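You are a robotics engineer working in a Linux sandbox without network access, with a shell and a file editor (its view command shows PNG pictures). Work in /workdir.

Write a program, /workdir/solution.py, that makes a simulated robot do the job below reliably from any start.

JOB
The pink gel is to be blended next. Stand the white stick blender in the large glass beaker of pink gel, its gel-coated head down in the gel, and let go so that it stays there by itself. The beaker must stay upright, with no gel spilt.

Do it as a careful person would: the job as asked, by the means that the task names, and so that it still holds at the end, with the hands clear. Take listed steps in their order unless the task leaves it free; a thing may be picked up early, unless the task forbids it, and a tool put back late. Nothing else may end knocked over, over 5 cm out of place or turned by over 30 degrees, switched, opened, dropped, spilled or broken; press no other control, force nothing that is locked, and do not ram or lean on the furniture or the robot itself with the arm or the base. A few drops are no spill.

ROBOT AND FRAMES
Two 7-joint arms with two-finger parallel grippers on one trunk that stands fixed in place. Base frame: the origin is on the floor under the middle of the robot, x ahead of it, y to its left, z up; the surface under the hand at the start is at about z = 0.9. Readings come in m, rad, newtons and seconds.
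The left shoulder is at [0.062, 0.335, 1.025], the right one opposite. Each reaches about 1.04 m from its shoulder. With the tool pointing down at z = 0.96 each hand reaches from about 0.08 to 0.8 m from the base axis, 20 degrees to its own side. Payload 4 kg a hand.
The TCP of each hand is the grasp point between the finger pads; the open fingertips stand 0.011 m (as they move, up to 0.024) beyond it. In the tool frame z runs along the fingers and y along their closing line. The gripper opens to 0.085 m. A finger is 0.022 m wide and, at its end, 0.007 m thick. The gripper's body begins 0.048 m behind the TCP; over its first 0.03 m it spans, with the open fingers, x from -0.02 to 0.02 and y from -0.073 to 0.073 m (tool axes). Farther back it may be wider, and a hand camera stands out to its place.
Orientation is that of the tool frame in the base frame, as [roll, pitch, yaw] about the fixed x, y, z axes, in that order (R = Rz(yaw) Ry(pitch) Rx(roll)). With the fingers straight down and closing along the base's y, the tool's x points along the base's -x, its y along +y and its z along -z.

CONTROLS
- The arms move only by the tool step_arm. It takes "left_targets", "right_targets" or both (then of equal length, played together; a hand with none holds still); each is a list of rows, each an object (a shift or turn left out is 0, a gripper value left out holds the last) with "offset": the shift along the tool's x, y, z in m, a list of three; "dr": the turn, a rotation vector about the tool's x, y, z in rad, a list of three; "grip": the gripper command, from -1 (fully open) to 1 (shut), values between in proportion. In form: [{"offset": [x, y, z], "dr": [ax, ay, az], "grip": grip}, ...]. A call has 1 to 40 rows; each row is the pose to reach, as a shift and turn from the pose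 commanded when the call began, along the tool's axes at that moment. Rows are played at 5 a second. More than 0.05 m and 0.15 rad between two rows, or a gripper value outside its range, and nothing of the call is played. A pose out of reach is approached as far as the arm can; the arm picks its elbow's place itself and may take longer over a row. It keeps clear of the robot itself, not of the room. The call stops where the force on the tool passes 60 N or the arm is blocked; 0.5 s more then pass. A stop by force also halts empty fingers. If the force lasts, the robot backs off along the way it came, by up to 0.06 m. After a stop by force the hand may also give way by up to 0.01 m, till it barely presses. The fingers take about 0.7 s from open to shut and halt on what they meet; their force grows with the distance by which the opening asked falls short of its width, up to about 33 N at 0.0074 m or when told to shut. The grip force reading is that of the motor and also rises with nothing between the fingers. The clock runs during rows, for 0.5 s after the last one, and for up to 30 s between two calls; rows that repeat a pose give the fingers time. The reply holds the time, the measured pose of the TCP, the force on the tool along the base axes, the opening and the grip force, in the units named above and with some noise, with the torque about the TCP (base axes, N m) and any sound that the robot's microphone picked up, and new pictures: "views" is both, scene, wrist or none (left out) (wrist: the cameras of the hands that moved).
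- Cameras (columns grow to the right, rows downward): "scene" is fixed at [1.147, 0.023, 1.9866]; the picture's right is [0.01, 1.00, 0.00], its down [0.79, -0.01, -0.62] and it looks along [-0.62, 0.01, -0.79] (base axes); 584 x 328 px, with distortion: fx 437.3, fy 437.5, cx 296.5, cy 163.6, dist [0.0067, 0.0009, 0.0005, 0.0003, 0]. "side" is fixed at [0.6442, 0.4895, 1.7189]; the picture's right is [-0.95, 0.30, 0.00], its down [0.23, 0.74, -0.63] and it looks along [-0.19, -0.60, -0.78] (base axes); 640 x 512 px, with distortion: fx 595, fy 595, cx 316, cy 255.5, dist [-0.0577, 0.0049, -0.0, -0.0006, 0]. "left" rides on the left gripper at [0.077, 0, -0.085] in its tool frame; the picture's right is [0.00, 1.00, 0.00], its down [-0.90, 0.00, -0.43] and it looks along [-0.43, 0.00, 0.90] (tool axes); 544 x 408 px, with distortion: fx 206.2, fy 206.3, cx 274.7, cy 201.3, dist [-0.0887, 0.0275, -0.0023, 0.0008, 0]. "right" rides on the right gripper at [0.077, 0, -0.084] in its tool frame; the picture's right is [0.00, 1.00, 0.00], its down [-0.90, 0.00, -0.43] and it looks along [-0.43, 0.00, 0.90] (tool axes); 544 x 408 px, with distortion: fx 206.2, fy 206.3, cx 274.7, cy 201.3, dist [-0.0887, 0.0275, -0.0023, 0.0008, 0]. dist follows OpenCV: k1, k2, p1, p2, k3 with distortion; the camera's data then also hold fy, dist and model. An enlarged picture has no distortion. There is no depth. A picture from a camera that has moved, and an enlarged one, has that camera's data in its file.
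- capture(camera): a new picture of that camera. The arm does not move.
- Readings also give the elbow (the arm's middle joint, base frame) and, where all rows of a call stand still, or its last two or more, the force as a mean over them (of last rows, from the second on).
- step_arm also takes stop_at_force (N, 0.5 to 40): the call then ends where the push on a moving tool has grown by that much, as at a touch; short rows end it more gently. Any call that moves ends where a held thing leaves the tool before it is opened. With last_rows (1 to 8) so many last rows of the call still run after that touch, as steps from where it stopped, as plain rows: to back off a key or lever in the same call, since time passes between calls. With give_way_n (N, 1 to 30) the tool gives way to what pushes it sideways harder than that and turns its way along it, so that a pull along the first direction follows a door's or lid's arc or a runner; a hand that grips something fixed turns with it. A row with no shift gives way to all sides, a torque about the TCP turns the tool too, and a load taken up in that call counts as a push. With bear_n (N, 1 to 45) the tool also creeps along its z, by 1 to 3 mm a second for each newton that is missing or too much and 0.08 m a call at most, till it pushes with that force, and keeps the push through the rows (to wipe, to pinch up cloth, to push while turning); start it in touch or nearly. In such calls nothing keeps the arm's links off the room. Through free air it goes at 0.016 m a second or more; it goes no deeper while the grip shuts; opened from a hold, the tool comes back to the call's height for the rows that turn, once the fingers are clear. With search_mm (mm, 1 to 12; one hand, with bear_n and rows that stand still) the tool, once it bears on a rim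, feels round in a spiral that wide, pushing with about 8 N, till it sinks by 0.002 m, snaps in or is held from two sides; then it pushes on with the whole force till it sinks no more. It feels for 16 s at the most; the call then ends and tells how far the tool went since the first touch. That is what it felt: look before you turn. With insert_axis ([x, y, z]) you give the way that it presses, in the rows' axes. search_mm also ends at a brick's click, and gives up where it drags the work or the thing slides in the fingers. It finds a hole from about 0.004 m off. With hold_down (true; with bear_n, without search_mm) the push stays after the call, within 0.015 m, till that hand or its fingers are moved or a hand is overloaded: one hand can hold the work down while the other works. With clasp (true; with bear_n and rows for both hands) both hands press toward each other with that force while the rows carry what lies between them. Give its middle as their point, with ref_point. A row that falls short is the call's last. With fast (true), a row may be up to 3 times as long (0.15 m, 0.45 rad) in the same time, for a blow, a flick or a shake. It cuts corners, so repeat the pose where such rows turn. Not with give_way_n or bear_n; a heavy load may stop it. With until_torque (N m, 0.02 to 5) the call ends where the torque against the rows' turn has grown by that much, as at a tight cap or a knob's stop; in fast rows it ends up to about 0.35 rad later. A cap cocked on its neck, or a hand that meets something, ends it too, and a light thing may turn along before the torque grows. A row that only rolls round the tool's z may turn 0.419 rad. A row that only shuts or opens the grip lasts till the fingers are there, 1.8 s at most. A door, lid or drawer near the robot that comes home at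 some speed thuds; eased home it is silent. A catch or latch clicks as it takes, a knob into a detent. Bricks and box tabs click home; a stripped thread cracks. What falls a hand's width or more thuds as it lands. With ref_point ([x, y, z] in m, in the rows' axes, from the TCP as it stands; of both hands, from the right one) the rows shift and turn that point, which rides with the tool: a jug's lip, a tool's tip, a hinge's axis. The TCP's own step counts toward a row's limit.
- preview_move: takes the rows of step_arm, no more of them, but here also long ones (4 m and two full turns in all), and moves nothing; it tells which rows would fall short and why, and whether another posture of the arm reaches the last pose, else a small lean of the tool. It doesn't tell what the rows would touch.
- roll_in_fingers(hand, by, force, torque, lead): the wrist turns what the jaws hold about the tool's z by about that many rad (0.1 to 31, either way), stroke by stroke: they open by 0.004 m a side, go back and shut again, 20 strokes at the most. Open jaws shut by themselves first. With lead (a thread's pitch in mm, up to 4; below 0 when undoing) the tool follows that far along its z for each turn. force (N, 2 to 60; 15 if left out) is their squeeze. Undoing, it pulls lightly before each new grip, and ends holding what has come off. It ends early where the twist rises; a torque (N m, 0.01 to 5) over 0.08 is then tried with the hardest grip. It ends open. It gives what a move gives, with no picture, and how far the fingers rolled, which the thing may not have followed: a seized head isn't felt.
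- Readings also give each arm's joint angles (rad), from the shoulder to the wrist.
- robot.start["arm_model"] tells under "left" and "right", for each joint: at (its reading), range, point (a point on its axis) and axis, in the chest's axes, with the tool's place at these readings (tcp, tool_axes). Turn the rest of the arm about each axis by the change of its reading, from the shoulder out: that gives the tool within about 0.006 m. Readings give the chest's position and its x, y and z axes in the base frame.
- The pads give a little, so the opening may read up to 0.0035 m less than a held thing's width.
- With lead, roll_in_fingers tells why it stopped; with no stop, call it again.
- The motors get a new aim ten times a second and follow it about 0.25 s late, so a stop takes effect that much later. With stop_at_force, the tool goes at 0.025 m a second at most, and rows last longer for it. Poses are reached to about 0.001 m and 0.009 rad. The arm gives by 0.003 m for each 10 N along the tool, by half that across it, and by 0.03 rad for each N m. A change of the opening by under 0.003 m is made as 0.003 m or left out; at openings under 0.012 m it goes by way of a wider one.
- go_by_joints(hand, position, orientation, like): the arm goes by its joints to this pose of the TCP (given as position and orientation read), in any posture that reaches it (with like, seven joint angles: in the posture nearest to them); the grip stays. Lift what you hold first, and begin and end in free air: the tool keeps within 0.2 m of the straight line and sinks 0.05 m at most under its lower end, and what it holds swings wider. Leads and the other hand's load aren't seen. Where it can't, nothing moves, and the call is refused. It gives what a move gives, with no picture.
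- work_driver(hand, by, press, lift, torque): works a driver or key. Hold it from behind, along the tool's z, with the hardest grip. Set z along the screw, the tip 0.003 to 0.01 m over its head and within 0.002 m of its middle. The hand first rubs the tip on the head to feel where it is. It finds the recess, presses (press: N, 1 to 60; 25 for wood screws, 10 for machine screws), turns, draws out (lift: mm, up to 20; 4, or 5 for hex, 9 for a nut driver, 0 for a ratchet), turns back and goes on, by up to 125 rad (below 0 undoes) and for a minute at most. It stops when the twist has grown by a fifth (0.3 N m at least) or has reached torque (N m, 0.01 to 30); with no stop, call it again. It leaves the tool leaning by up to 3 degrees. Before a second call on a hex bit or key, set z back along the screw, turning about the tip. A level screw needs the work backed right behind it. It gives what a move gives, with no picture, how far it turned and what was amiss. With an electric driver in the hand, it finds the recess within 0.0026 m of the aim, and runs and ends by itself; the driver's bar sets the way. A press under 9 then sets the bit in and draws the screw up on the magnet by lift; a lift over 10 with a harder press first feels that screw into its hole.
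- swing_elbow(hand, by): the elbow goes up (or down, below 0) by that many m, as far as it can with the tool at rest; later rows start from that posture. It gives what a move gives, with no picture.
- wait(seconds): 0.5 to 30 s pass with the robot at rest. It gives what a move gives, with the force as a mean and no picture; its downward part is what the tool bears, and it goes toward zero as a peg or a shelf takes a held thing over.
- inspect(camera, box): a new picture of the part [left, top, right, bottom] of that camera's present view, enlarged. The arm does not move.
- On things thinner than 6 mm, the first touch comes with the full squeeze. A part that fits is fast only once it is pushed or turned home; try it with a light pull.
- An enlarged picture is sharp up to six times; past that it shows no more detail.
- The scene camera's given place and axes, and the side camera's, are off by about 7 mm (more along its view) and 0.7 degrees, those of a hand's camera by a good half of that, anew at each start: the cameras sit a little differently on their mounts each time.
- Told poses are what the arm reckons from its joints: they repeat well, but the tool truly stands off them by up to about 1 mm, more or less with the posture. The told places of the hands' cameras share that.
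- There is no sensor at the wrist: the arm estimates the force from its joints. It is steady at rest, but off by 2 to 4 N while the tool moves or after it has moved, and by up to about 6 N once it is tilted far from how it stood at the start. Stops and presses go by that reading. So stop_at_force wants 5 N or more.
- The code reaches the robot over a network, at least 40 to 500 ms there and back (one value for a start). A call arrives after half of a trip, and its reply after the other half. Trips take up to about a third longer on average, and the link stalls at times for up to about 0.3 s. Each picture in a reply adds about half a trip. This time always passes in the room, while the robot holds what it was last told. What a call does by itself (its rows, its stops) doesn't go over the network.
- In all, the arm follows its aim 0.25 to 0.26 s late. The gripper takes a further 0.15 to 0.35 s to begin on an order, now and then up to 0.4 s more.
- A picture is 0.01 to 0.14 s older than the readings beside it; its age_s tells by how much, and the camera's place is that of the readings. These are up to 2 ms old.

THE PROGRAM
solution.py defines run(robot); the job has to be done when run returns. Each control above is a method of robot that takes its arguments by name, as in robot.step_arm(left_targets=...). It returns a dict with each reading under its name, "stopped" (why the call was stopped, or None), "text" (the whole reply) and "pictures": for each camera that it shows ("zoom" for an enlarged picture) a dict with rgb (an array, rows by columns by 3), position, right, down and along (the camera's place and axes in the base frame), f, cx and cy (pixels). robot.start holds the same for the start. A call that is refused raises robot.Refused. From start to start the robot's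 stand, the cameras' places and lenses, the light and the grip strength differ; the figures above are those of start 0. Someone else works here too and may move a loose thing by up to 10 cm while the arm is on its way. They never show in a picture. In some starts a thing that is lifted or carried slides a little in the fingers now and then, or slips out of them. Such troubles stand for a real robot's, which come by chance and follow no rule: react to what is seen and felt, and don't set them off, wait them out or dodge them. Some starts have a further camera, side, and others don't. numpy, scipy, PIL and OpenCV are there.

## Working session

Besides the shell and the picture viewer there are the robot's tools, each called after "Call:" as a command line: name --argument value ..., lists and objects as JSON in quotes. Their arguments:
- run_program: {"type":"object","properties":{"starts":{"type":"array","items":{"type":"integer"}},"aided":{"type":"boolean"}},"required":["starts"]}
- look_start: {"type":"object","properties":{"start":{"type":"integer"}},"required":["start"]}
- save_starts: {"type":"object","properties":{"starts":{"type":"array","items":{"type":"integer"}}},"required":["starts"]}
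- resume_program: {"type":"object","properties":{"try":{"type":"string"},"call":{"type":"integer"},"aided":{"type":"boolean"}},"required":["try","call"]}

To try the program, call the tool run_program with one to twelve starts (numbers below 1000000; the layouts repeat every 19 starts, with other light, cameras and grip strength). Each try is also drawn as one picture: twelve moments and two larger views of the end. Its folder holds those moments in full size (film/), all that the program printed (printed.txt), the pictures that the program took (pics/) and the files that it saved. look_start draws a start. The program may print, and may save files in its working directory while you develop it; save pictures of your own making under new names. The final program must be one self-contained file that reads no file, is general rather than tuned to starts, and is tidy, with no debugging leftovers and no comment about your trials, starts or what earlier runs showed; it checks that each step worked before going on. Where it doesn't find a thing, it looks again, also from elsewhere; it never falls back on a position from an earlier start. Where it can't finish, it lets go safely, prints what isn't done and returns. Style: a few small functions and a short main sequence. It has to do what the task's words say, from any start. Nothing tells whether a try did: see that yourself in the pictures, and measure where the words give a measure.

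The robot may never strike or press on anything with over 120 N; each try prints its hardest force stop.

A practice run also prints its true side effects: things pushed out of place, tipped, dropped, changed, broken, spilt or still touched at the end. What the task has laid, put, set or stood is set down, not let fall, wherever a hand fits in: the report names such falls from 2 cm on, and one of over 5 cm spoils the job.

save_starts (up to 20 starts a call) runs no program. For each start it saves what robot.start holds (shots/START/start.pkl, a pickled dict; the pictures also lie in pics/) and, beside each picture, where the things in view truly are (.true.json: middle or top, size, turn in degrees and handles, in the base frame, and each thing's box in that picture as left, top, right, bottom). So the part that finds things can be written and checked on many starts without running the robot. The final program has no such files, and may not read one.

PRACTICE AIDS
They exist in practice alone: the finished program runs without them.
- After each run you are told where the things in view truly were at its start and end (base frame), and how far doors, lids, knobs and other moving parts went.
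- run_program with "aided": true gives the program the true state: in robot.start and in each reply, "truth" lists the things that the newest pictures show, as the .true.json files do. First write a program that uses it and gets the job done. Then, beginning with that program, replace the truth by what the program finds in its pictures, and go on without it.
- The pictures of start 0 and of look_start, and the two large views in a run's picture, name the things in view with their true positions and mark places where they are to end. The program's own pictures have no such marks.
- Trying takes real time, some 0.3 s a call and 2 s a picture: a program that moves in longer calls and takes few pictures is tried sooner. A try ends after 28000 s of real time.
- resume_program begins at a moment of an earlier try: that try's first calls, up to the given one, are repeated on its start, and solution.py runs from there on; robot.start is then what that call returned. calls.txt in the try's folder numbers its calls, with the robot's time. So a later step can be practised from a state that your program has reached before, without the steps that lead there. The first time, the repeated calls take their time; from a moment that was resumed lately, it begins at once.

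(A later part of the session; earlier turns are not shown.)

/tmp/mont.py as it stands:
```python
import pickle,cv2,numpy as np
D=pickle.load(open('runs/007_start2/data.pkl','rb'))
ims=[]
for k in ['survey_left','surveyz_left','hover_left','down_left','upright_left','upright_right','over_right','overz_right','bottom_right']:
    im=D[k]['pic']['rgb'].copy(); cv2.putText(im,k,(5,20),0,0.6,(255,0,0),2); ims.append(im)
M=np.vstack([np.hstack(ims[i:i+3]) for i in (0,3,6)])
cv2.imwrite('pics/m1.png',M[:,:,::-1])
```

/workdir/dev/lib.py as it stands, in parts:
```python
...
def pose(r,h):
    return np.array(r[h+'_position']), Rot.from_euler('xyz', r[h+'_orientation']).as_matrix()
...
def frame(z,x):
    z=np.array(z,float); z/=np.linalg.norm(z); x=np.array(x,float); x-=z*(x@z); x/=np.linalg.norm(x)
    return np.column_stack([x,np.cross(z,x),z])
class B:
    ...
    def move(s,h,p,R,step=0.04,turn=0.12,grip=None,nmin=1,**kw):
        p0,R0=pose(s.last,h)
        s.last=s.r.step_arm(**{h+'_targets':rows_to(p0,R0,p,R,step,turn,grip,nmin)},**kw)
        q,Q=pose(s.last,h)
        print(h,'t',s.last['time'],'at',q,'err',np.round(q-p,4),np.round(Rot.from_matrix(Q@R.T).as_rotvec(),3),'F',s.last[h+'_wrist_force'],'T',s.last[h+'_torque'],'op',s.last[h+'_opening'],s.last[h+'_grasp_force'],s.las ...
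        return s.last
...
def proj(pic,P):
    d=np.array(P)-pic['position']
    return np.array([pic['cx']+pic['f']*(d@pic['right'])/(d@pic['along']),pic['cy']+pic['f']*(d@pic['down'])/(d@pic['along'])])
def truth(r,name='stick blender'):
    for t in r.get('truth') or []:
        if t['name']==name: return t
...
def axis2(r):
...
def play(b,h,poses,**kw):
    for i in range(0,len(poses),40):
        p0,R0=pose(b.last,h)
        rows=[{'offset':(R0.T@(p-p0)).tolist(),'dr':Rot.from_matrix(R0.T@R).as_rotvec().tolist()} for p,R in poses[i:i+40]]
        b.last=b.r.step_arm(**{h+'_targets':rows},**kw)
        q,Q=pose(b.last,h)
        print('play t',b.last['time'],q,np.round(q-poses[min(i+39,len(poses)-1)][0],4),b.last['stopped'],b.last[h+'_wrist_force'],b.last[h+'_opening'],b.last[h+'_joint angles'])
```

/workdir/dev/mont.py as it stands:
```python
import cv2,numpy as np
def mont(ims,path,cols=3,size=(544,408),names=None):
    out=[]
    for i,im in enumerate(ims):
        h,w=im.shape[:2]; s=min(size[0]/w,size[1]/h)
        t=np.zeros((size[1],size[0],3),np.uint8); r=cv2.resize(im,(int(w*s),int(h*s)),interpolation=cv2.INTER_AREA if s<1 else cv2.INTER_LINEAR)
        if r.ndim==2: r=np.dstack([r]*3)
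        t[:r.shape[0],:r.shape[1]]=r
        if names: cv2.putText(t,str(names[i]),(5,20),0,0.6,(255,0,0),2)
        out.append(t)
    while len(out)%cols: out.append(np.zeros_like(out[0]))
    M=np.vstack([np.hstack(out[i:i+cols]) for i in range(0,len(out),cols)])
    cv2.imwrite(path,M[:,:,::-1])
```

```bash
cd /workdir && cat > dev/collect2.py <<'E'
import builtins
LOG=open('log.txt','w')
def print(*a,**k): builtins.print(*a,**k,file=LOG,flush=True)
def say(*a): builtins.print(*a); print(*a)
def zoom(robot,cam,pic,pts,margin=0.12):
    uv=np.array([proj(pic,p) for p in pts]); lo,hi=uv.min(0),uv.max(0); m=(hi-lo).max()*margin
    H,W=pic['rgb'].shape[:2]
    box=[int(max(lo[0]-m,0)),int(max(lo[1]-m,0)),int(min(hi[0]+m,W)),int(min(hi[1]+m,H))]
    return robot.inspect(camera=cam,box=box)['pictures']['zoom']
def run(robot):
    b=B(robot); st={}; D={'start':robot.start}
    try: main(robot,b,st,D)
    finally: pickle.dump(D,open('data.pkl','wb'))
def down(yaw):
    y=np.radians(yaw); return frame([0,0,-1],[-np.cos(y),-np.sin(y),0])
def main(robot,b,st,D):
    def look(tag='',cams=('scene','right','left')):
        got=None;k=None
        for cam in cams:
            r=robot.capture(camera=cam); x=axis2(r)
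            D[tag+'_'+cam]=dict(pic=r['pictures'][cam],truth=r['truth'],state={k:v for k,v in b.last.items() if k.startswith(('left','right'))})
            got=got or x; k=k or truth(r,'large glass beaker')
            if got and k and tag in('x',): break
        if k:
            kk=np.array(k['centre'])+0.0065*np.array([np.cos(np.radians(k['yaw'])),np.sin(np.radians(k['yaw'])),0])
            if 'k' in st and np.linalg.norm(kk-st['k'])>0.004: say('BEAKER MOVED',tag,kk-st['k'],k['yaw'])
            st['k']=kk
        p,R=pose(b.last,'left')
        if got: print('      LOOK',tag,'t',b.last['time'],got[0],np.round(got[1],3),'beaker',k and (k['centre'],k['yaw'],k['tilt']),'inhand',np.round(R.T@(got[0]-p),4),np.round(R.T@got[1],3))
        return got
    def zoomed(tag,cam,pts):
        e=D[tag+'_'+cam]; return dict(e,pic=zoom(robot,cam,e['pic'],pts))
    def held():
        if b.last['left_opening']<0.05 or b.last['stopped']:
            say('LOST',b.last['stopped'],b.last['left_opening'],b.last['time']); robot.wait(seconds=2); say(look('lost')); return False
        return True
    def pitch(x):
        p,R=pose(b.last,'left'); return np.round(np.degrees(np.arcsin((R.T@x[1])[2])),1)
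    c,a=axis2(robot.start); st['k']=np.array(truth(robot.start,'large glass beaker')['centre'])+[0,0.0065,0]
    def watch(k,dist,z,pitch=45,az=45):
        d=np.array([np.cos(np.radians(az)),np.sin(np.radians(az)),0])
        return np.array([k[0],k[1],z])-dist*d, frame(d*np.sin(np.radians(pitch))-[0,0,np.cos(np.radians(pitch))],-d)
    for h,sg in (('right',-1),('left',1)):
        for i,(x,y,z,yaw) in enumerate([(0.42,0.18,1.16,160),(0.52,0.22,1.16,80),(0.47,0.16,1.22,0)][::1 if h=='right' else -1]):
            b.move(h,[x,sg*y,z],down(yaw),turn=0.14); look('cal%d'%i,(h,))
        if h=='right': b.move('right',[0.25,-0.33,1.28],frame([0.35,0.35,-1],[-1,-1,0]))
    S=-0.068
    for i in range(3):
        a[2]=0
        R=frame([0,0,-1],-a)
        g=c+a*S; g[2]=0.931
        b.move('left',g+[0,0,0.17],R,grip=-1)
        c2,a2=look('survey',('left',))
        if np.linalg.norm(c2-c)<0.003:
            b.move('left',g+[0,0,0.055],R,grip=-1)
            c2,a2=look('hover',('left',))
        if np.linalg.norm(c2-c)<0.003: break
        say('BLENDER MOVED',c2-c,a2,b.last['time']); c,a=c2,a2
    b.move('left',g,R,step=0.01,stop_at_force=8)
    if b.last['stopped']: say(b.last['stopped']); return
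    c2,a2=look('down',('left',))
    if np.linalg.norm(c2-c)>0.003: say('MOVED LATE',c2-c); return
    b.last=robot.step_arm(left_targets=[{'grip':-0.08}]*6); say('grip',b.last['left_opening'],b.last['left_grasp_force'])
    look('grip',('left',))
    b.move('left',g+[0,0,0.03],R,step=0.008)
    if not held(): return
    P=[pitch(look('lift',('left',)))]
    b.move('left',g+[0,0,0.16],R,step=0.02)
    if not held(): return
    P.append(pitch(look('high',('left',))))
    L=0.18-S
    poses=[]
    for t in np.linspace(0,1,21)[1:]:
        th=t*np.pi/2
        p=g+0.06*a*t; p[2]=1.091+0.225*np.sin(th)
        poses.append((p,R@Rot.from_rotvec([0,th,0]).as_matrix()))
    play(b,'left',poses)
    if not held(): return
    P.append(pitch(look('upright',('left','right'))))
    Rv=frame([np.cos(-1.05),np.sin(-1.05),0],[0,0,1]); p=poses[-1][0].copy()
    b.move('left',[*st['k'][:2],p[2]],Rv,step=0.02,turn=0.08)
    if not held(): return
    b.move('right',*watch(st['k'],0.34,1.3,50))
    c,a=look('over',('right','left')); k=st['k']; P.append(pitch((c,a)))
    D['overz_right']=zoomed('over','right',[c-0.18*a,c+0.18*a,k-[0,0,0.07]])
    def aim(z,tag='x',**kw):
        c,a=look(tag,('right',))
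        p,R=pose(b.last,'left')
        Q=Rot.align_vectors([[0,0,-1]],[a])[0].as_matrix()
        tip=c+0.18*a
        b.move('left',np.array([*st['k'][:2],z])+Q@(p-tip),Q@R,**kw)
    aim(1.05,step=0.02)
    if not held(): return
    aim(0.925,'rim',step=0.005,stop_at_force=7)
    if not held(): return
    aim(0.90,'deep',step=0.002,stop_at_force=6); c,a=look('bottom',('right','left')); P.append(pitch((c,a)))
    D['bottomz_right']=zoomed('bottom','right',[c-0.18*a,c+0.18*a,k-[0,0,0.07]])
    p,Q=pose(b.last,'left'); say('pitch in hand',*P)
    b.last=robot.step_arm(left_targets=[{'grip':g} for g in np.linspace(-0.25,-1,8)])
    b.move('left',p-0.12*Q[:,2],Q,step=0.015)
    say(look('end',('right','left')))
E
cat dev/lib.py dev/collect2.py > solution.py
```

```text
(no output)
```

Call:
run_program --starts '[6,9,0]' --aided true

```text
start 6: the program ran to its end; ended at 63 s after 46 calls; force stops 0; side effects: none; picture: runs/009_start6/film.png
truly, at the start (base frame, m): stick blender middle [0.444, 0.084, 0.931], turned 171.0 degrees; large glass beaker middle [0.65, -0.006, 0.97], turned 90.0 degrees; blender run button middle [0.426, -0.032, 0.96], slid to -0.0 (shut 0.0, open 0.003); blender speed switch middle [0.433, 0.011, 0.961], slid to 0.0 (shut 0.0, open 0.013); beater disc middle [0.47, 0.251, 0.931], turned to -0.0 degrees (shut 0.0, open 360.0); silicone spatula middle [0.607, -0.071, 0.912], turned 16.0 degrees
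truly, at the end (base frame, m): stick blender middle [0.649, -0.001, 1.09], turned -151.0 degrees; large glass beaker middle [0.65, -0.006, 0.97], turned 90.0 degrees; blender speed switch middle [0.634, 0.025, 1.165], slid to -0.0 (shut 0.0, open 0.013); blender run button middle [0.635, 0.024, 1.208], slid to -0.0 (shut 0.0, open 0.003); beater disc middle [0.649, -0.001, 0.922], turned to 0.0 degrees (shut 0.0, open 360.0); silicone mat middle [0.655, 0.014, 0.903], turned 92.0 degrees; silicone spatula middle [0.607, -0.071, 0.912], turned 16.0 degrees; blender cord middle [0.609, -0.369, 1.052]; cream jar lid middle [0.785, 0.3, 0.949], turned 100.0 degrees; cream jar middle [0.785, 0.3, 0.926], turned 100.0 degrees; cream jar lid middle [0.71, 0.395, 0.949], turned 160.0 degrees; cream jar middle [0.71, 0.395, 0.926], turned 160.0 degrees; cream jar lid middle [0.805, 0.425, 0.949], turned 120.0 degrees
truly, parts that move: blender run button slides from 0 (shut) to 3 (open) mm: -0 at the start, -0 to -0 on the way, -0 at the end; blender speed switch slides from 0 (shut) to 13 (open) mm: 0 at the start, 0 to 0 on the way, -0 at the end; beater disc turns from 0 (shut) to 360 (open) degrees: -0 at the start, -0 to -0 on the way, 0 at the end
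grip 0.0598 22.9
pitch in hand -0.2 0.2 -0.7 -0.2 -0.2
(array([ 6.49e-01, -1.00e-03,  1.09e+00]), array([-0., -0., -1.]))

start 9: the program ran to its end; ended at 72 s after 46 calls; force stops 0; side effects: none; picture: runs/009_start9/film.png
truly, at the start (base frame, m): stick blender middle [0.444, 0.084, 0.931], turned 171.0 degrees; large glass beaker middle [0.65, -0.006, 0.97], turned 90.0 degrees; blender run button middle [0.426, -0.032, 0.96], slid to -0.0 (shut 0.0, open 0.003); blender speed switch middle [0.433, 0.011, 0.961], slid to 0.0 (shut 0.0, open 0.013); silicone spatula middle [0.607, -0.071, 0.912], turned 16.0 degrees
truly, at the end (base frame, m): stick blender middle [0.65, 0.0, 1.09], turned -151.0 degrees; large glass beaker middle [0.65, -0.006, 0.97], turned 90.0 degrees; blender speed switch middle [0.636, 0.026, 1.165], slid to -0.0 (shut 0.0, open 0.013); blender run button middle [0.636, 0.025, 1.208], slid to -0.0 (shut 0.0, open 0.003); silicone mat middle [0.655, 0.014, 0.903], turned 92.0 degrees; silicone spatula middle [0.607, -0.071, 0.912], turned 16.0 degrees; blender cord middle [0.611, -0.369, 1.052]; cream jar lid middle [0.785, 0.3, 0.949], turned 100.0 degrees; cream jar middle [0.785, 0.3, 0.926], turned 100.0 degrees; cream jar lid middle [0.71, 0.395, 0.949], turned 160.0 degrees; cream jar middle [0.71, 0.395, 0.926], turned 160.0 degrees; cream jar lid middle [0.805, 0.425, 0.949], turned 120.0 degrees
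truly, parts that move: blender run button slides from 0 (shut) to 3 (open) mm: -0 at the start, -0 to -0 on the way, -0 at the end; blender speed switch slides from 0 (shut) to 13 (open) mm: 0 at the start, 0 to 0 on the way, -0 at the end
grip 0.0599 32.3
pitch in hand -0.1 -0.1 1.3 0.6 0.2
(array([0.65, 0.  , 1.09]), array([-0., -0., -1.]))

start 0: the program ran to its end; ended at 62 s after 46 calls; force stops 0; side effects: none; picture: runs/009_start0/film.png
truly, at the start (base frame, m): stick blender middle [0.444, 0.084, 0.931], turned 171.0 degrees; large glass beaker middle [0.65, -0.006, 0.97], turned 90.0 degrees; blender speed switch middle [0.433, 0.011, 0.961], slid to 0.0 (shut 0.0, open 0.013); blender run button middle [0.426, -0.032, 0.96], slid to -0.0 (shut 0.0, open 0.003); beater disc middle [0.47, 0.251, 0.931], turned to -0.0 degrees (shut 0.0, open 360.0); silicone spatula middle [0.607, -0.071, 0.912], turned 16.0 degrees
truly, at the end (base frame, m): stick blender middle [0.651, 0.001, 1.09], turned -150.0 degrees; large glass beaker middle [0.65, -0.006, 0.97], turned 90.0 degrees; blender speed switch middle [0.636, 0.027, 1.165], slid to -0.0 (shut 0.0, open 0.013); blender run button middle [0.636, 0.026, 1.208], slid to -0.0 (shut 0.0, open 0.003); beater disc middle [0.651, 0.001, 0.922], turned to 0.0 degrees (shut 0.0, open 360.0); silicone mat middle [0.655, 0.014, 0.903], turned 92.0 degrees; silicone spatula middle [0.607, -0.071, 0.912], turned 16.0 degrees; cream jar lid middle [0.785, 0.3, 0.949], turned 100.0 degrees; blender cord middle [0.611, -0.368, 1.052]; cream jar middle [0.785, 0.3, 0.926], turned 100.0 degrees; cream jar lid middle [0.71, 0.395, 0.949], turned 160.0 degrees; cream jar middle [0.71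, 0.395, 0.926], turned 160.0 degrees; cream jar lid middle [0.805, 0.425, 0.949], turned 120.0 degrees
truly, parts that move: blender speed switch slides from 0 (shut) to 13 (open) mm: 0 at the start, 0 to 0 on the way, -0 at the end; blender run button slides from 0 (shut) to 3 (open) mm: -0 at the start, -0 to -0 on the way, -0 at the end; beater disc turns from 0 (shut) to 360 (open) degrees: -0 at the start, -0 to -0 on the way, 0 at the end
grip 0.0596 32.7
pitch in hand 0.3 0.1 0.2 -0.0 -0.1
(array([6.51e-01, 1.00e-03, 1.09e+00]), array([-0., -0., -1.]))
```

Call:
run_program --starts '[1,7,14,17]' --aided true

```text
start 1: the program ran to its end; ended at 57 s after 46 calls; force stops 0; side effects: none; picture: runs/010_start1/film.png
truly, at the start (base frame, m): stick blender middle [0.394, 0.084, 0.931], turned 171.0 degrees; large glass beaker middle [0.6, -0.006, 0.97], turned 90.0 degrees; blender run button middle [0.376, -0.032, 0.96], slid to -0.0 (shut 0.0, open 0.003); blender speed switch middle [0.383, 0.011, 0.961], slid to 0.0 (shut 0.0, open 0.013); beater disc middle [0.42, 0.251, 0.931], turned to -0.0 degrees (shut 0.0, open 360.0); silicone spatula middle [0.557, -0.071, 0.912], turned 16.0 degrees; silicone mat middle [0.605, 0.014, 0.903], turned 92.0 degrees
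truly, at the end (base frame, m): stick blender middle [0.6, 0.0, 1.09], turned -151.0 degrees; large glass beaker middle [0.6, -0.006, 0.97], turned 90.0 degrees; blender speed switch middle [0.585, 0.026, 1.165], slid to -0.0 (shut 0.0, open 0.013); blender run button middle [0.586, 0.025, 1.208], slid to -0.0 (shut 0.0, open 0.003); beater disc middle [0.6, 0.0, 0.922], turned to -0.0 degrees (shut 0.0, open 360.0); silicone mat middle [0.605, 0.014, 0.903], turned 92.0 degrees; silicone spatula middle [0.557, -0.071, 0.912], turned 16.0 degrees; blender cord middle [0.56, -0.369, 1.052]; cream jar lid middle [0.735, 0.3, 0.949], turned 100.0 degrees; cream jar middle [0.735, 0.3, 0.926], turned 100.0 degrees; cream jar lid middle [0.66, 0.395, 0.949], turned 160.0 degrees; cream jar middle [0.66, 0.395, 0.926], turned 160.0 degrees; cream jar lid middle [0.755, 0.425, 0.949], turned 120.0 degrees
truly, parts that move: blender run button slides from 0 (shut) to 3 (open) mm: -0 at the start, -0 to -0 on the way, -0 at the end; blender speed switch slides from 0 (shut) to 13 (open) mm: 0 at the start, 0 to 0 on the way, -0 at the end; beater disc turns from 0 (shut) to 360 (open) degrees: -0 at the start, -0 to -0 on the way, -0 at the end
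grip 0.0596 41.5
pitch in hand 0.0 0.5 -0.9 -0.5 -0.7
(array([0.6 , 0.  , 1.09]), array([-0., -0., -1.]))

start 7: the program ran to its end; ended at 58 s after 46 calls; force stops 0; side effects: none; picture: runs/010_start7/film.png
truly, at the start (base frame, m): stick blender middle [0.394, 0.084, 0.931], turned 171.0 degrees; large glass beaker middle [0.6, -0.006, 0.97], turned 90.0 degrees; blender speed switch middle [0.383, 0.011, 0.961], slid to 0.0 (shut 0.0, open 0.013); blender run button middle [0.376, -0.032, 0.96], slid to -0.0 (shut 0.0, open 0.003); beater disc middle [0.42, 0.251, 0.931], turned to -0.0 degrees (shut 0.0, open 360.0); silicone spatula middle [0.557, -0.071, 0.912], turned 16.0 degrees; silicone mat middle [0.605, 0.014, 0.903], turned 92.0 degrees; blender cord middle [0.436, -0.463, 0.908]
truly, at the end (base frame, m): stick blender middle [0.6, -0.001, 1.09], turned -150.0 degrees; large glass beaker middle [0.6, -0.006, 0.97], turned 90.0 degrees; blender speed switch middle [0.585, 0.025, 1.165], slid to -0.0 (shut 0.0, open 0.013); blender run button middle [0.586, 0.024, 1.208], slid to -0.0 (shut 0.0, open 0.003); silicone mat middle [0.605, 0.014, 0.903], turned 92.0 degrees; silicone spatula middle [0.557, -0.071, 0.912], turned 16.0 degrees; cream jar lid middle [0.735, 0.3, 0.949], turned 100.0 degrees; blender cord middle [0.56, -0.37, 1.052]; cream jar middle [0.735, 0.3, 0.926], turned 100.0 degrees; cream jar lid middle [0.66, 0.395, 0.949], turned 160.0 degrees; cream jar middle [0.66, 0.395, 0.926], turned 160.0 degrees; cream jar lid middle [0.755, 0.425, 0.949], turned 120.0 degrees
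truly, parts that move: blender speed switch slides from 0 (shut) to 13 (open) mm: 0 at the start, 0 to 0 on the way, -0 at the end; blender run button slides from 0 (shut) to 3 (open) mm: -0 at the start, -0 to -0 on the way, -0 at the end; beater disc turns from 0 (shut) to 360 (open) degrees: -0 at the start, -0 to -0 on the way, 0 at the end
grip 0.06 30.9
pitch in hand -0.3 0.2 -0.3 -0.2 -0.5
(array([ 6.00e-01, -1.00e-03,  1.09e+00]), array([-0., -0., -1.]))

start 14: the program ran to its end; ended at 64 s after 46 calls; force stops 0; side effects: none; picture: runs/010_start14/film.png
truly, at the start (base frame, m): stick blender middle [0.394, 0.084, 0.931], turned 171.0 degrees; large glass beaker middle [0.6, -0.006, 0.97], turned 90.0 degrees; blender speed switch middle [0.383, 0.011, 0.961], slid to 0.0 (shut 0.0, open 0.013); blender run button middle [0.376, -0.032, 0.96], slid to -0.0 (shut 0.0, open 0.003); beater disc middle [0.42, 0.251, 0.931], turned to -0.0 degrees (shut 0.0, open 360.0); silicone spatula middle [0.557, -0.071, 0.912], turned 16.0 degrees; silicone mat middle [0.605, 0.014, 0.903], turned 92.0 degrees
truly, at the end (base frame, m): stick blender middle [0.6, 0.0, 1.09], turned -150.0 degrees; large glass beaker middle [0.6, -0.006, 0.97], turned 90.0 degrees; blender speed switch middle [0.585, 0.026, 1.165], slid to -0.0 (shut 0.0, open 0.013); blender run button middle [0.585, 0.025, 1.208], slid to -0.0 (shut 0.0, open 0.003); silicone mat middle [0.605, 0.014, 0.903], turned 92.0 degrees; silicone spatula middle [0.557, -0.071, 0.912], turned 16.0 degrees; cream jar lid middle [0.735, 0.3, 0.949], turned 100.0 degrees; blender cord middle [0.56, -0.368, 1.052]; cream jar middle [0.735, 0.3, 0.926], turned 100.0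 degrees; cream jar lid middle [0.66, 0.395, 0.949], turned 160.0 degrees; cream jar middle [0.66, 0.395, 0.926], turned 160.0 degrees; cream jar lid middle [0.755, 0.425, 0.949], turned 120.0 degrees
truly, parts that move: blender speed switch slides from 0 (shut) to 13 (open) mm: 0 at the start, 0 to 0 on the way, -0 at the end; blender run button slides from 0 (shut) to 3 (open) mm: -0 at the start, -0 to -0 on the way, -0 at the end; beater disc turns from 0 (shut) to 360 (open) degrees: -0 at the start, -0 to -0 on the way, 0 at the end
grip 0.0601 20.9
pitch in hand -0.1 -0.2 -0.1 -0.5 -0.2
(array([0.6 , 0.  , 1.09]), array([-0., -0., -1.]))

start 17: the program ran to its end; ended at 66 s after 46 calls; force stops 0; side effects: none; picture: runs/010_start17/film.png
truly, at the start (base frame, m): stick blender middle [0.394, 0.034, 0.931], turned 171.0 degrees; large glass beaker middle [0.6, -0.056, 0.97], turned 90.0 degrees; blender run button middle [0.376, -0.082, 0.96], slid to -0.0 (shut 0.0, open 0.003); blender speed switch middle [0.383, -0.039, 0.961], slid to 0.0 (shut 0.0, open 0.013); silicone spatula middle [0.557, -0.121, 0.912], turned 16.0 degrees; silicone mat middle [0.605, -0.036, 0.903], turned 92.0 degrees
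truly, at the end (base frame, m): stick blender middle [0.6, -0.05, 1.09], turned -150.0 degrees; large glass beaker middle [0.6, -0.056, 0.97], turned 90.0 degrees; blender speed switch middle [0.585, -0.024, 1.165], slid to -0.0 (shut 0.0, open 0.013); blender run button middle [0.586, -0.025, 1.208], slid to -0.0 (shut 0.0, open 0.003); silicone mat middle [0.605, -0.036, 0.903], turned 92.0 degrees; silicone spatula middle [0.557, -0.121, 0.912], turned 16.0 degrees; cream jar lid middle [0.735, 0.25, 0.949], turned 100.0 degrees; blender cord middle [0.561, -0.419, 1.052]; cream jar middle [0.735, 0.25, 0.926], turned 100.0 degrees; cream jar lid middle [0.66, 0.345, 0.949], turned 160.0 degrees; cream jar middle [0.66, 0.345, 0.926], turned 160.0 degrees; cream jar lid middle [0.755, 0.375, 0.949], turned 120.0 degrees
truly, parts that move: blender run button slides from 0 (shut) to 3 (open) mm: -0 at the start, -0 to -0 on the way, -0 at the end; blender speed switch slides from 0 (shut) to 13 (open) mm: 0 at the start, 0 to 0 on the way, -0 at the end; digital scale tare button slides from 0 (shut) to 2 (open) mm: -0 at the start, -0 to -0 on the way, -0 at the end
grip 0.0595 31.4
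pitch in hand -0.4 0.1 -0.0 -0.1 -0.3
(array([ 0.6 , -0.05,  1.09]), array([-0., -0., -1.]))
```

```bash
cd /workdir && cat > /tmp/m.py <<'E'
import pickle,sys; sys.path.insert(0,'dev')
from mont import *
D=pickle.load(open('runs/009_start6/data.pkl','rb'))
ks=['cal0_left','cal1_left','cal2_left','cal0_right','cal1_right','cal2_right','survey_left','hover_left','grip_left','lift_left','over_right','end_left']
mont([D[k]['pic']['rgb'] for k in ks],'pics/m1.png',names=ks,cols=4,size=(480,360))
E
python3 /tmp/m.py
```

```text
(no output)
```

View /workdir/pics/m1.png

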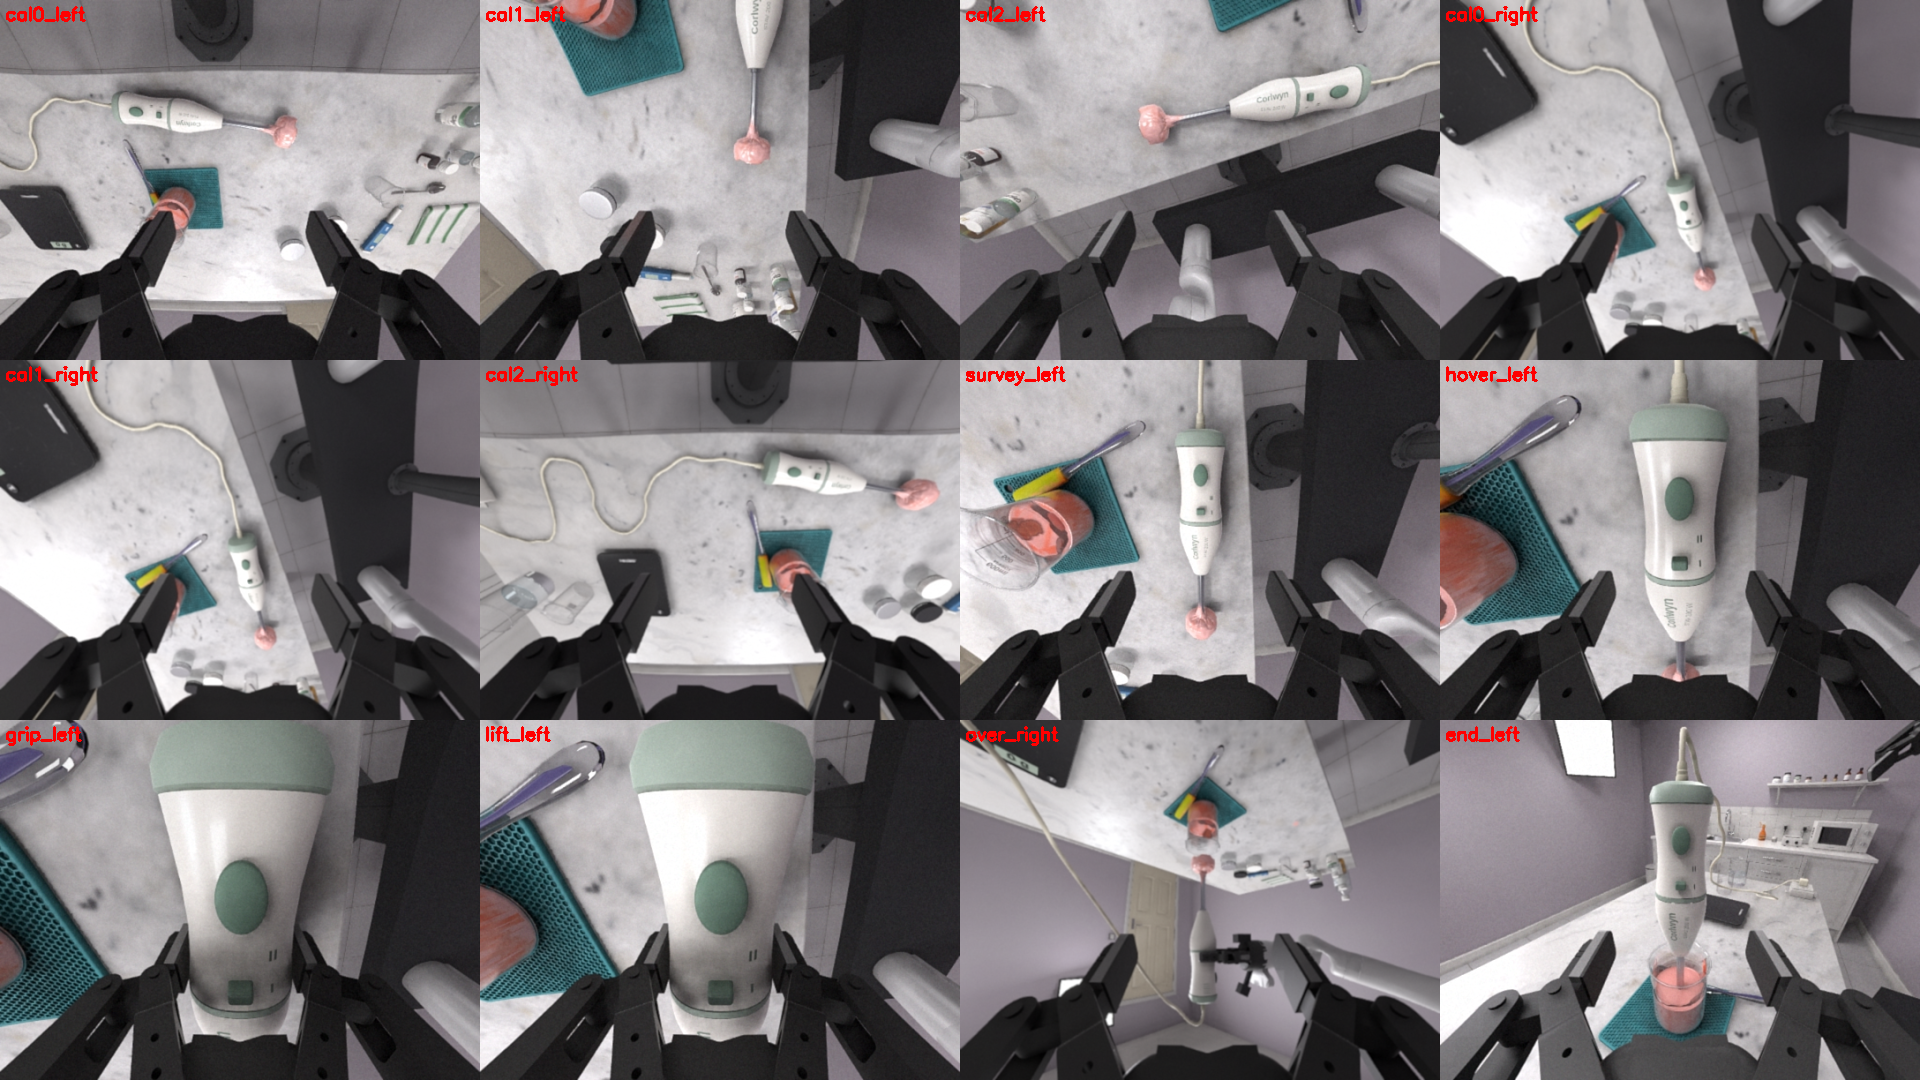

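```bash
cd /workdir && grep -v LOOK runs/009_start6/log.txt | head -9 | sed 's/F \[.*op/op/' | cut -c1-330; grep -v LOOK runs/010_start17/log.txt | head -3 | sed 's/F \[.*op/op/' | cut -c1-330
```

```text
right t 3.4 at [ 0.3767 -0.1632  1.1955] err [-0.0433  0.0168  0.0355] [ 1.000e-03  3.000e-03 -1.599e+00] op 0.0853 0.0 None J [-0.339, 0.681, -1.918, 1.227, 0.73, 2.053, 3.061] elbow [0.301, -0.4301, 1.3552]
right t 4.5 at [ 0.3796 -0.1636  1.1935] err [-0.1404  0.0564  0.0335] [ 0.009 -0.008 -0.196] op 0.0853 0.1 None J [-0.347, 0.684, -1.922, 1.236, 0.738, 2.04, 3.07] elbow [0.3012, -0.432, 1.3539]
right t 7.2 at [ 0.4694 -0.1595  1.2203] err [-0.0006  0.0005  0.0003] [-0.002  0.009 -0.007] op 0.0853 0.0 None J [-0.091, 0.571, -1.248, 0.806, 0.609, 2.054, 2.344] elbow [0.28, -0.3601, 1.3819]
right t 10.2 at [ 0.2506 -0.3313  1.2789] err [ 0.0006 -0.0013 -0.0011] [-0.001 -0.01   0.004] op 0.0853 0.0 None J [-1.491, 0.78, -2.793, 1.473, 0.527, 1.941, 2.897] elbow [0.0659, -0.6251, 1.3249]
left t 11.7 at [0.4703 0.1602 1.2198] err [ 0.0003  0.0002 -0.0002] [ 0.001  0.004 -0.001] op 0.0853 0.0 None J [0.349, 0.37, -0.073, 0.838, 0.026, 1.937, 2.733] elbow [0.2051, 0.2831, 1.4172]
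left t 14.6 at [0.52   0.2201 1.1605] err [0.     0.0001 0.0005] [-0.006 -0.001  0.001] op 0.0853 0.1 None J [0.356, 0.396, 0.227, 0.997, -0.093, 1.754, 1.58] elbow [0.216, 0.278, 1.4119]
left t 17.5 at [0.4195 0.1806 1.1594] err [-0.0005  0.0006 -0.0006] [ 0.009 -0.007  0.002] op 0.0853 0.0 None J [0.682, 0.178, 0.363, 1.306, -0.052, 1.665, 0.017] elbow [0.1228, 0.2859, 1.4379]
left t 20.9 at [0.4335 0.0158 1.1018] err [-0.0003 -0.001   0.0008] [ 0.     0.    -0.005] op 0.0853 0.0 None J [0.747, 0.424, 0.086, 1.138, -0.035, 1.581, 1.058] elbow [0.191, 0.216, 1.408]
left t 22.4 at [0.4333 0.0165 0.985 ] err [-0.0005 -0.0003 -0.001 ] [ 0.     0.002 -0.004] op 0.0853 0.0 None J [0.754, 0.473, 0.091, 1.44, -0.045, 1.234, 1.066] elbow [0.204, 0.2031, 1.3989]
right t 5.5 at [ 0.3677 -0.1791  1.196 ] err [-0.0523  0.0009  0.036 ] [-0.002  0.004 -1.595] op 0.0853 0.1 None J [-0.408, 0.679, -1.967, 1.267, 0.709, 2.053, 3.063] elbow [0.293, -0.4461, 1.356]
right t 6.6 at [ 0.3712 -0.1805  1.1935] err [-0.1488  0.0395  0.0335] [ 0.004 -0.003 -0.203] op 0.0853 0.0 None J [-0.415, 0.682, -1.967, 1.274, 0.717, 2.042, 3.067] elbow [0.2931, -0.448, 1.355]
right t 9.4 at [ 0.4698 -0.1587  1.2208] err [-0.0002  0.0013  0.0008] [ 0.002 -0.    -0.001] op 0.0853 0.1 None J [-0.101, 0.572, -1.276, 0.813, 0.623, 2.051, 2.34] elbow [0.281, -0.362, 1.3819]
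```

```bash
cd /workdir && cat > dev/v1.py <<'E'
import itertools
import cv2
import numpy as np
from scipy.optimize import least_squares
from scipy.spatial.transform import Rotation

TABLE = 0.9
UP = np.array([0.0, 0.0, 1.0])

def unit(v):
    return v / np.linalg.norm(v, axis=-1, keepdims=True)

class View:
    def __init__(self, picture, mount=np.zeros(6)):
        self.f = np.array([picture['f'], picture.get('fy', picture['f'])])
        self.centre = np.array([picture['cx'], picture['cy']])
        lens = np.array([[self.f[0], 0, self.centre[0]], [0, self.f[1], self.centre[1]], [0, 0, 1]])
        self.rgb = cv2.undistort(picture['rgb'], lens, np.array(picture.get('dist', np.zeros(5))))
        log = np.log(cv2.GaussianBlur(self.rgb.astype(np.float32), (0, 0), 0.7) + 8)
        self.light = log.mean(axis=2)
        self.red = log[..., 0] - log[..., 1]
        self.red -= np.median(self.red[self.light > np.median(self.light)])
        self.told = np.array(picture['position']), np.array([picture[k] for k in ('right', 'down', 'along')])
        self.correct(mount)

    def correct(self, mount):
        position, axes = self.told
        self.position = position + mount[:3] @ axes
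        self.axes = Rotation.from_rotvec(mount[3:]).as_matrix() @ axes

    def project(self, points):
        local = (points - self.position) @ self.axes.T
        return local[..., :2] / np.maximum(local[..., 2:], 1e-3) * self.f + self.centre

    def on_level(self, pixels, z):
        rays = np.column_stack([(pixels - self.centre) / self.f, np.ones(len(pixels))]) @ self.axes
        return self.position + rays * (z - self.position[2]) / rays[:, 2:]

    def sample(self, image, points):
        pixels = self.project(points).astype(np.float32)
        return cv2.remap(image, pixels, None, cv2.INTER_LINEAR, borderValue=np.nan)

def table_matches(first, second, half=14, reach=20, cell=0.00125):
    middle = (first.position + second.position) / 2
    steps = np.arange(-240, 240) * cell
    grid = np.dstack([*np.meshgrid(middle[0] + steps, middle[1] + steps), np.full((480, 480), TABLE)])
    maps = []
    for view in (first, second):
        light = np.nan_to_num(view.sample(view.light, grid))
        bright = cv2.erode((light > np.percentile(view.light, 75) - 0.8).astype(np.uint8), np.ones((9, 9)))
        maps.append(((cv2.GaussianBlur(light, (0, 0), 1.2) - cv2.GaussianBlur(light, (0, 0), 5)) * bright, bright))
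    (a, seen_a), (b, seen_b) = maps
    usable = cv2.erode(seen_a & seen_b, np.ones((half, half)))
    edge = half + reach
    usable[:edge], usable[-edge:], usable[:, :edge], usable[:, -edge:] = 0, 0, 0, 0
    corners = cv2.goodFeaturesToTrack(a, 300, 0.001, 9, mask=usable, blockSize=9)
    pairs = []
    for x, y in [] if corners is None else corners[:, 0].astype(int):
        fit = cv2.matchTemplate(b[y - edge:y + edge + 1, x - edge:x + edge + 1], a[y - half:y + half + 1, x - half:x + half + 1], cv2.TM_CCOEFF_NORMED)
        _, best, _, (u, v) = cv2.minMaxLoc(cv2.resize(fit, None, fx=5, fy=5, interpolation=cv2.INTER_CUBIC))
        if best > 0.7:
            shift = (np.array([u, v]) - 2) / 5 - reach
            pairs.append([first.project(grid[y, x]), second.project(grid[y, x] + [*shift * cell, 0])])
    return np.reshape(pairs, (-1, 2, 2))

def mount_error(views, verbose=False):
    spread = np.repeat([0.005, 0.008], 3)
    mount = np.zeros(6)
    for _ in range(2):
        matches = [(a, b, table_matches(a, b)) for a, b in itertools.combinations(views, 2)]
        def gaps(mount):
            for view in views:
                view.correct(mount)
            return np.concatenate([(a.on_level(m[:, 0], TABLE) - b.on_level(m[:, 1], TABLE))[:, :2] for a, b, m in matches])
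        for scale in (0.004, 0.001):
            mount = least_squares(lambda m: np.r_[gaps(m).ravel() / scale, m / spread], mount, loss='cauchy', x_scale=spread).x
        g = np.linalg.norm(gaps(mount), axis=1)
        if verbose: print('   ', [len(m) for a, b, m in matches], (g < 0.0015).sum(), 'med %.2f' % (np.median(g) * 1e3), np.round(mount[:3] * 1e3, 1), np.round(np.degrees(mount[3:]), 2))
    return mount, (g < 0.0015).sum()
E
cat > /tmp/t.py <<'E'
import pickle,sys,glob,time; sys.path.insert(0,'dev')
from v1 import *
for f in sorted(glob.glob('runs/009*/data.pkl')+glob.glob('runs/010*/data.pkl')):
    D=pickle.load(open(f,'rb')); print(f)
    t=time.time()
    mount_error([View(D[f'cal{i}_left']['pic']) for i in range(3)],True)
    mount_error([View(D['start']['pictures']['left']),View(D['cal2_left']['pic']),View(D['survey_left']['pic'])],True)
    print(time.time()-t)
E
python3 /tmp/t.py
```

```text
runs/009_start0/data.pkl
    [257, 249, 263] 532 med 0.60 [-3.6  0.7  7.4] [0.52 0.11 0.36]
    [259, 250, 275] 526 med 0.67 [-3.5  0.9  7.1] [0.51 0.13 0.34]
    [202, 167, 160] 273 med 1.39 [-3.3  0.4  9.8] [0.46 0.17 0.32]
    [201, 164, 154] 270 med 1.32 [-3.5  0.8  9.9] [0.42 0.15 0.34]
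0.8819100856781006
runs/009_start6/data.pkl
    [243, 242, 260] 487 med 0.97 [ 1.1 -0.3  5.1] [ 0.42 -0.18 -0.24]
    [245, 238, 258] 471 med 0.88 [ 1.  -0.2  4.8] [ 0.41 -0.17 -0.3 ]
    [179, 161, 178] 237 med 1.86 [ 1.  -0.9  5.8] [ 0.47 -0.25 -0.14]
    [176, 167, 174] 238 med 1.88 [ 1.1 -1.   5.8] [ 0.48 -0.23 -0.13]
0.8626689910888672
runs/009_start9/data.pkl
    [224, 228, 264] 474 med 0.83 [ 4.8 -0.5 -2. ] [0.1  0.15 0.49]
    [221, 233, 263] 468 med 0.78 [ 4.7 -0.7 -1.9] [0.11 0.14 0.48]
    [174, 129, 169] 234 med 1.54 [ 4.5 -1.  -1.9] [0.2  0.12 0.34]
    [170, 127, 178] 221 med 1.69 [ 4.  -0.8 -2.2] [0.17 0.06 0.39]
0.8297741413116455
runs/010_start1/data.pkl
    [259, 250, 227] 498 med 0.84 [ 0.7 -1.1 -0.4] [ 0.23 -0.17  0.09]
    [257, 249, 228] 488 med 0.80 [ 0.4 -1.  -0.7] [ 0.23 -0.19  0.04]
    [139, 132, 120] 198 med 1.44 [ 0.6 -1.   0.6] [ 0.21 -0.17  0.  ]
    [136, 133, 118] 200 med 1.25 [ 0.5 -1.   0.5] [ 0.21 -0.17 -0.01]
0.794975757598877
runs/010_start14/data.pkl
    [262, 257, 271] 627 med 0.55 [ 4.3 -4.9  4.2] [ 0.78 -0.14 -0.35]
    [264, 251, 271] 611 med 0.67 [ 4.2 -4.6  4. ] [ 0.75 -0.14 -0.38]
    [201, 153, 155] 335 med 0.70 [ 4.3 -4.4  3.8] [ 0.75 -0.15 -0.39]
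    [202, 157, 151] 316 med 0.79 [ 4.4 -4.3  3.6] [ 0.73 -0.14 -0.4 ]
0.8226001262664795
runs/010_start17/data.pkl
    [264, 271, 272] 615 med 0.45 [2.1 2.9 5.4] [ 0.12 -0.12  0.34]
    [269, 273, 272] 608 med 0.57 [1.9 3.3 4.5] [ 0.12 -0.14  0.32]
    [214, 158, 171] 367 med 0.65 [1.8 3.1 4.8] [ 0.13 -0.11  0.13]
    [224, 157, 168] 358 med 0.74 [1.8 3.2 4.7] [ 0.12 -0.12  0.15]
0.8492746353149414
runs/010_start7/data.pkl
    [256, 249, 267] 551 med 0.79 [2.1 2.6 5. ] [ 0.12 -0.04 -0.08]
    [256, 248, 268] 536 med 0.80 [2.2 2.8 4.8] [ 0.09 -0.03 -0.08]
    [194, 167, 175] 305 med 1.05 [1.8 1.9 8.8] [ 0.08 -0.14  0.15]
    [198, 177, 170] 311 med 0.93 [2.1 2.1 8.9] [ 0.06 -0.11  0.13]
0.8404605388641357
```

```bash
cd /workdir && cat > /tmp/t.py <<'E'
import pickle,sys,glob,time; sys.path.insert(0,'dev')
from v1 import *
from mont import mont
D=pickle.load(open('runs/009_start6/data.pkl','rb'))
ims=[]
for vs in ([View(D[f'cal{i}_left']['pic']) for i in range(3)],[View(D['start']['pictures']['left']),View(D['cal2_left']['pic']),View(D['survey_left']['pic'])]):
    mount_error(vs)
    for a,b in itertools.combinations(vs,2):
        m=table_matches(a,b)
        pa,pb=a.on_level(m[:,0],TABLE),b.on_level(m[:,1],TABLE)
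        mid=(a.position+b.position)/2; st=np.arange(-300,300)*0.001
        grid=np.dstack([*np.meshgrid(mid[0]+st,mid[1]+st),np.full((600,600),TABLE)])
        im=cv2.remap(a.rgb,a.project(grid).astype('f4'),None,1)//2+cv2.remap(b.rgb,b.project(grid).astype('f4'),None,1)//2
        for p,q in zip(pa,pb):
            u=(p-mid)[:2]*1000+300; d=(q-p)[:2]*1000
            n=np.linalg.norm(d)
            cv2.line(im,tuple(u.astype(int)),tuple((u+d*(10 if n<3 else 1)).astype(int)),(0,160,0) if n<1 else (0,0,255) if n<3 else (255,0,0),1); cv2.circle(im,tuple(u.astype(int)),1,(0,0,0))
        ims.append(im)
mont(ims,'pics/m1.png',size=(600,600))
E
python3 /tmp/t.py
```

```text
(no output)
```

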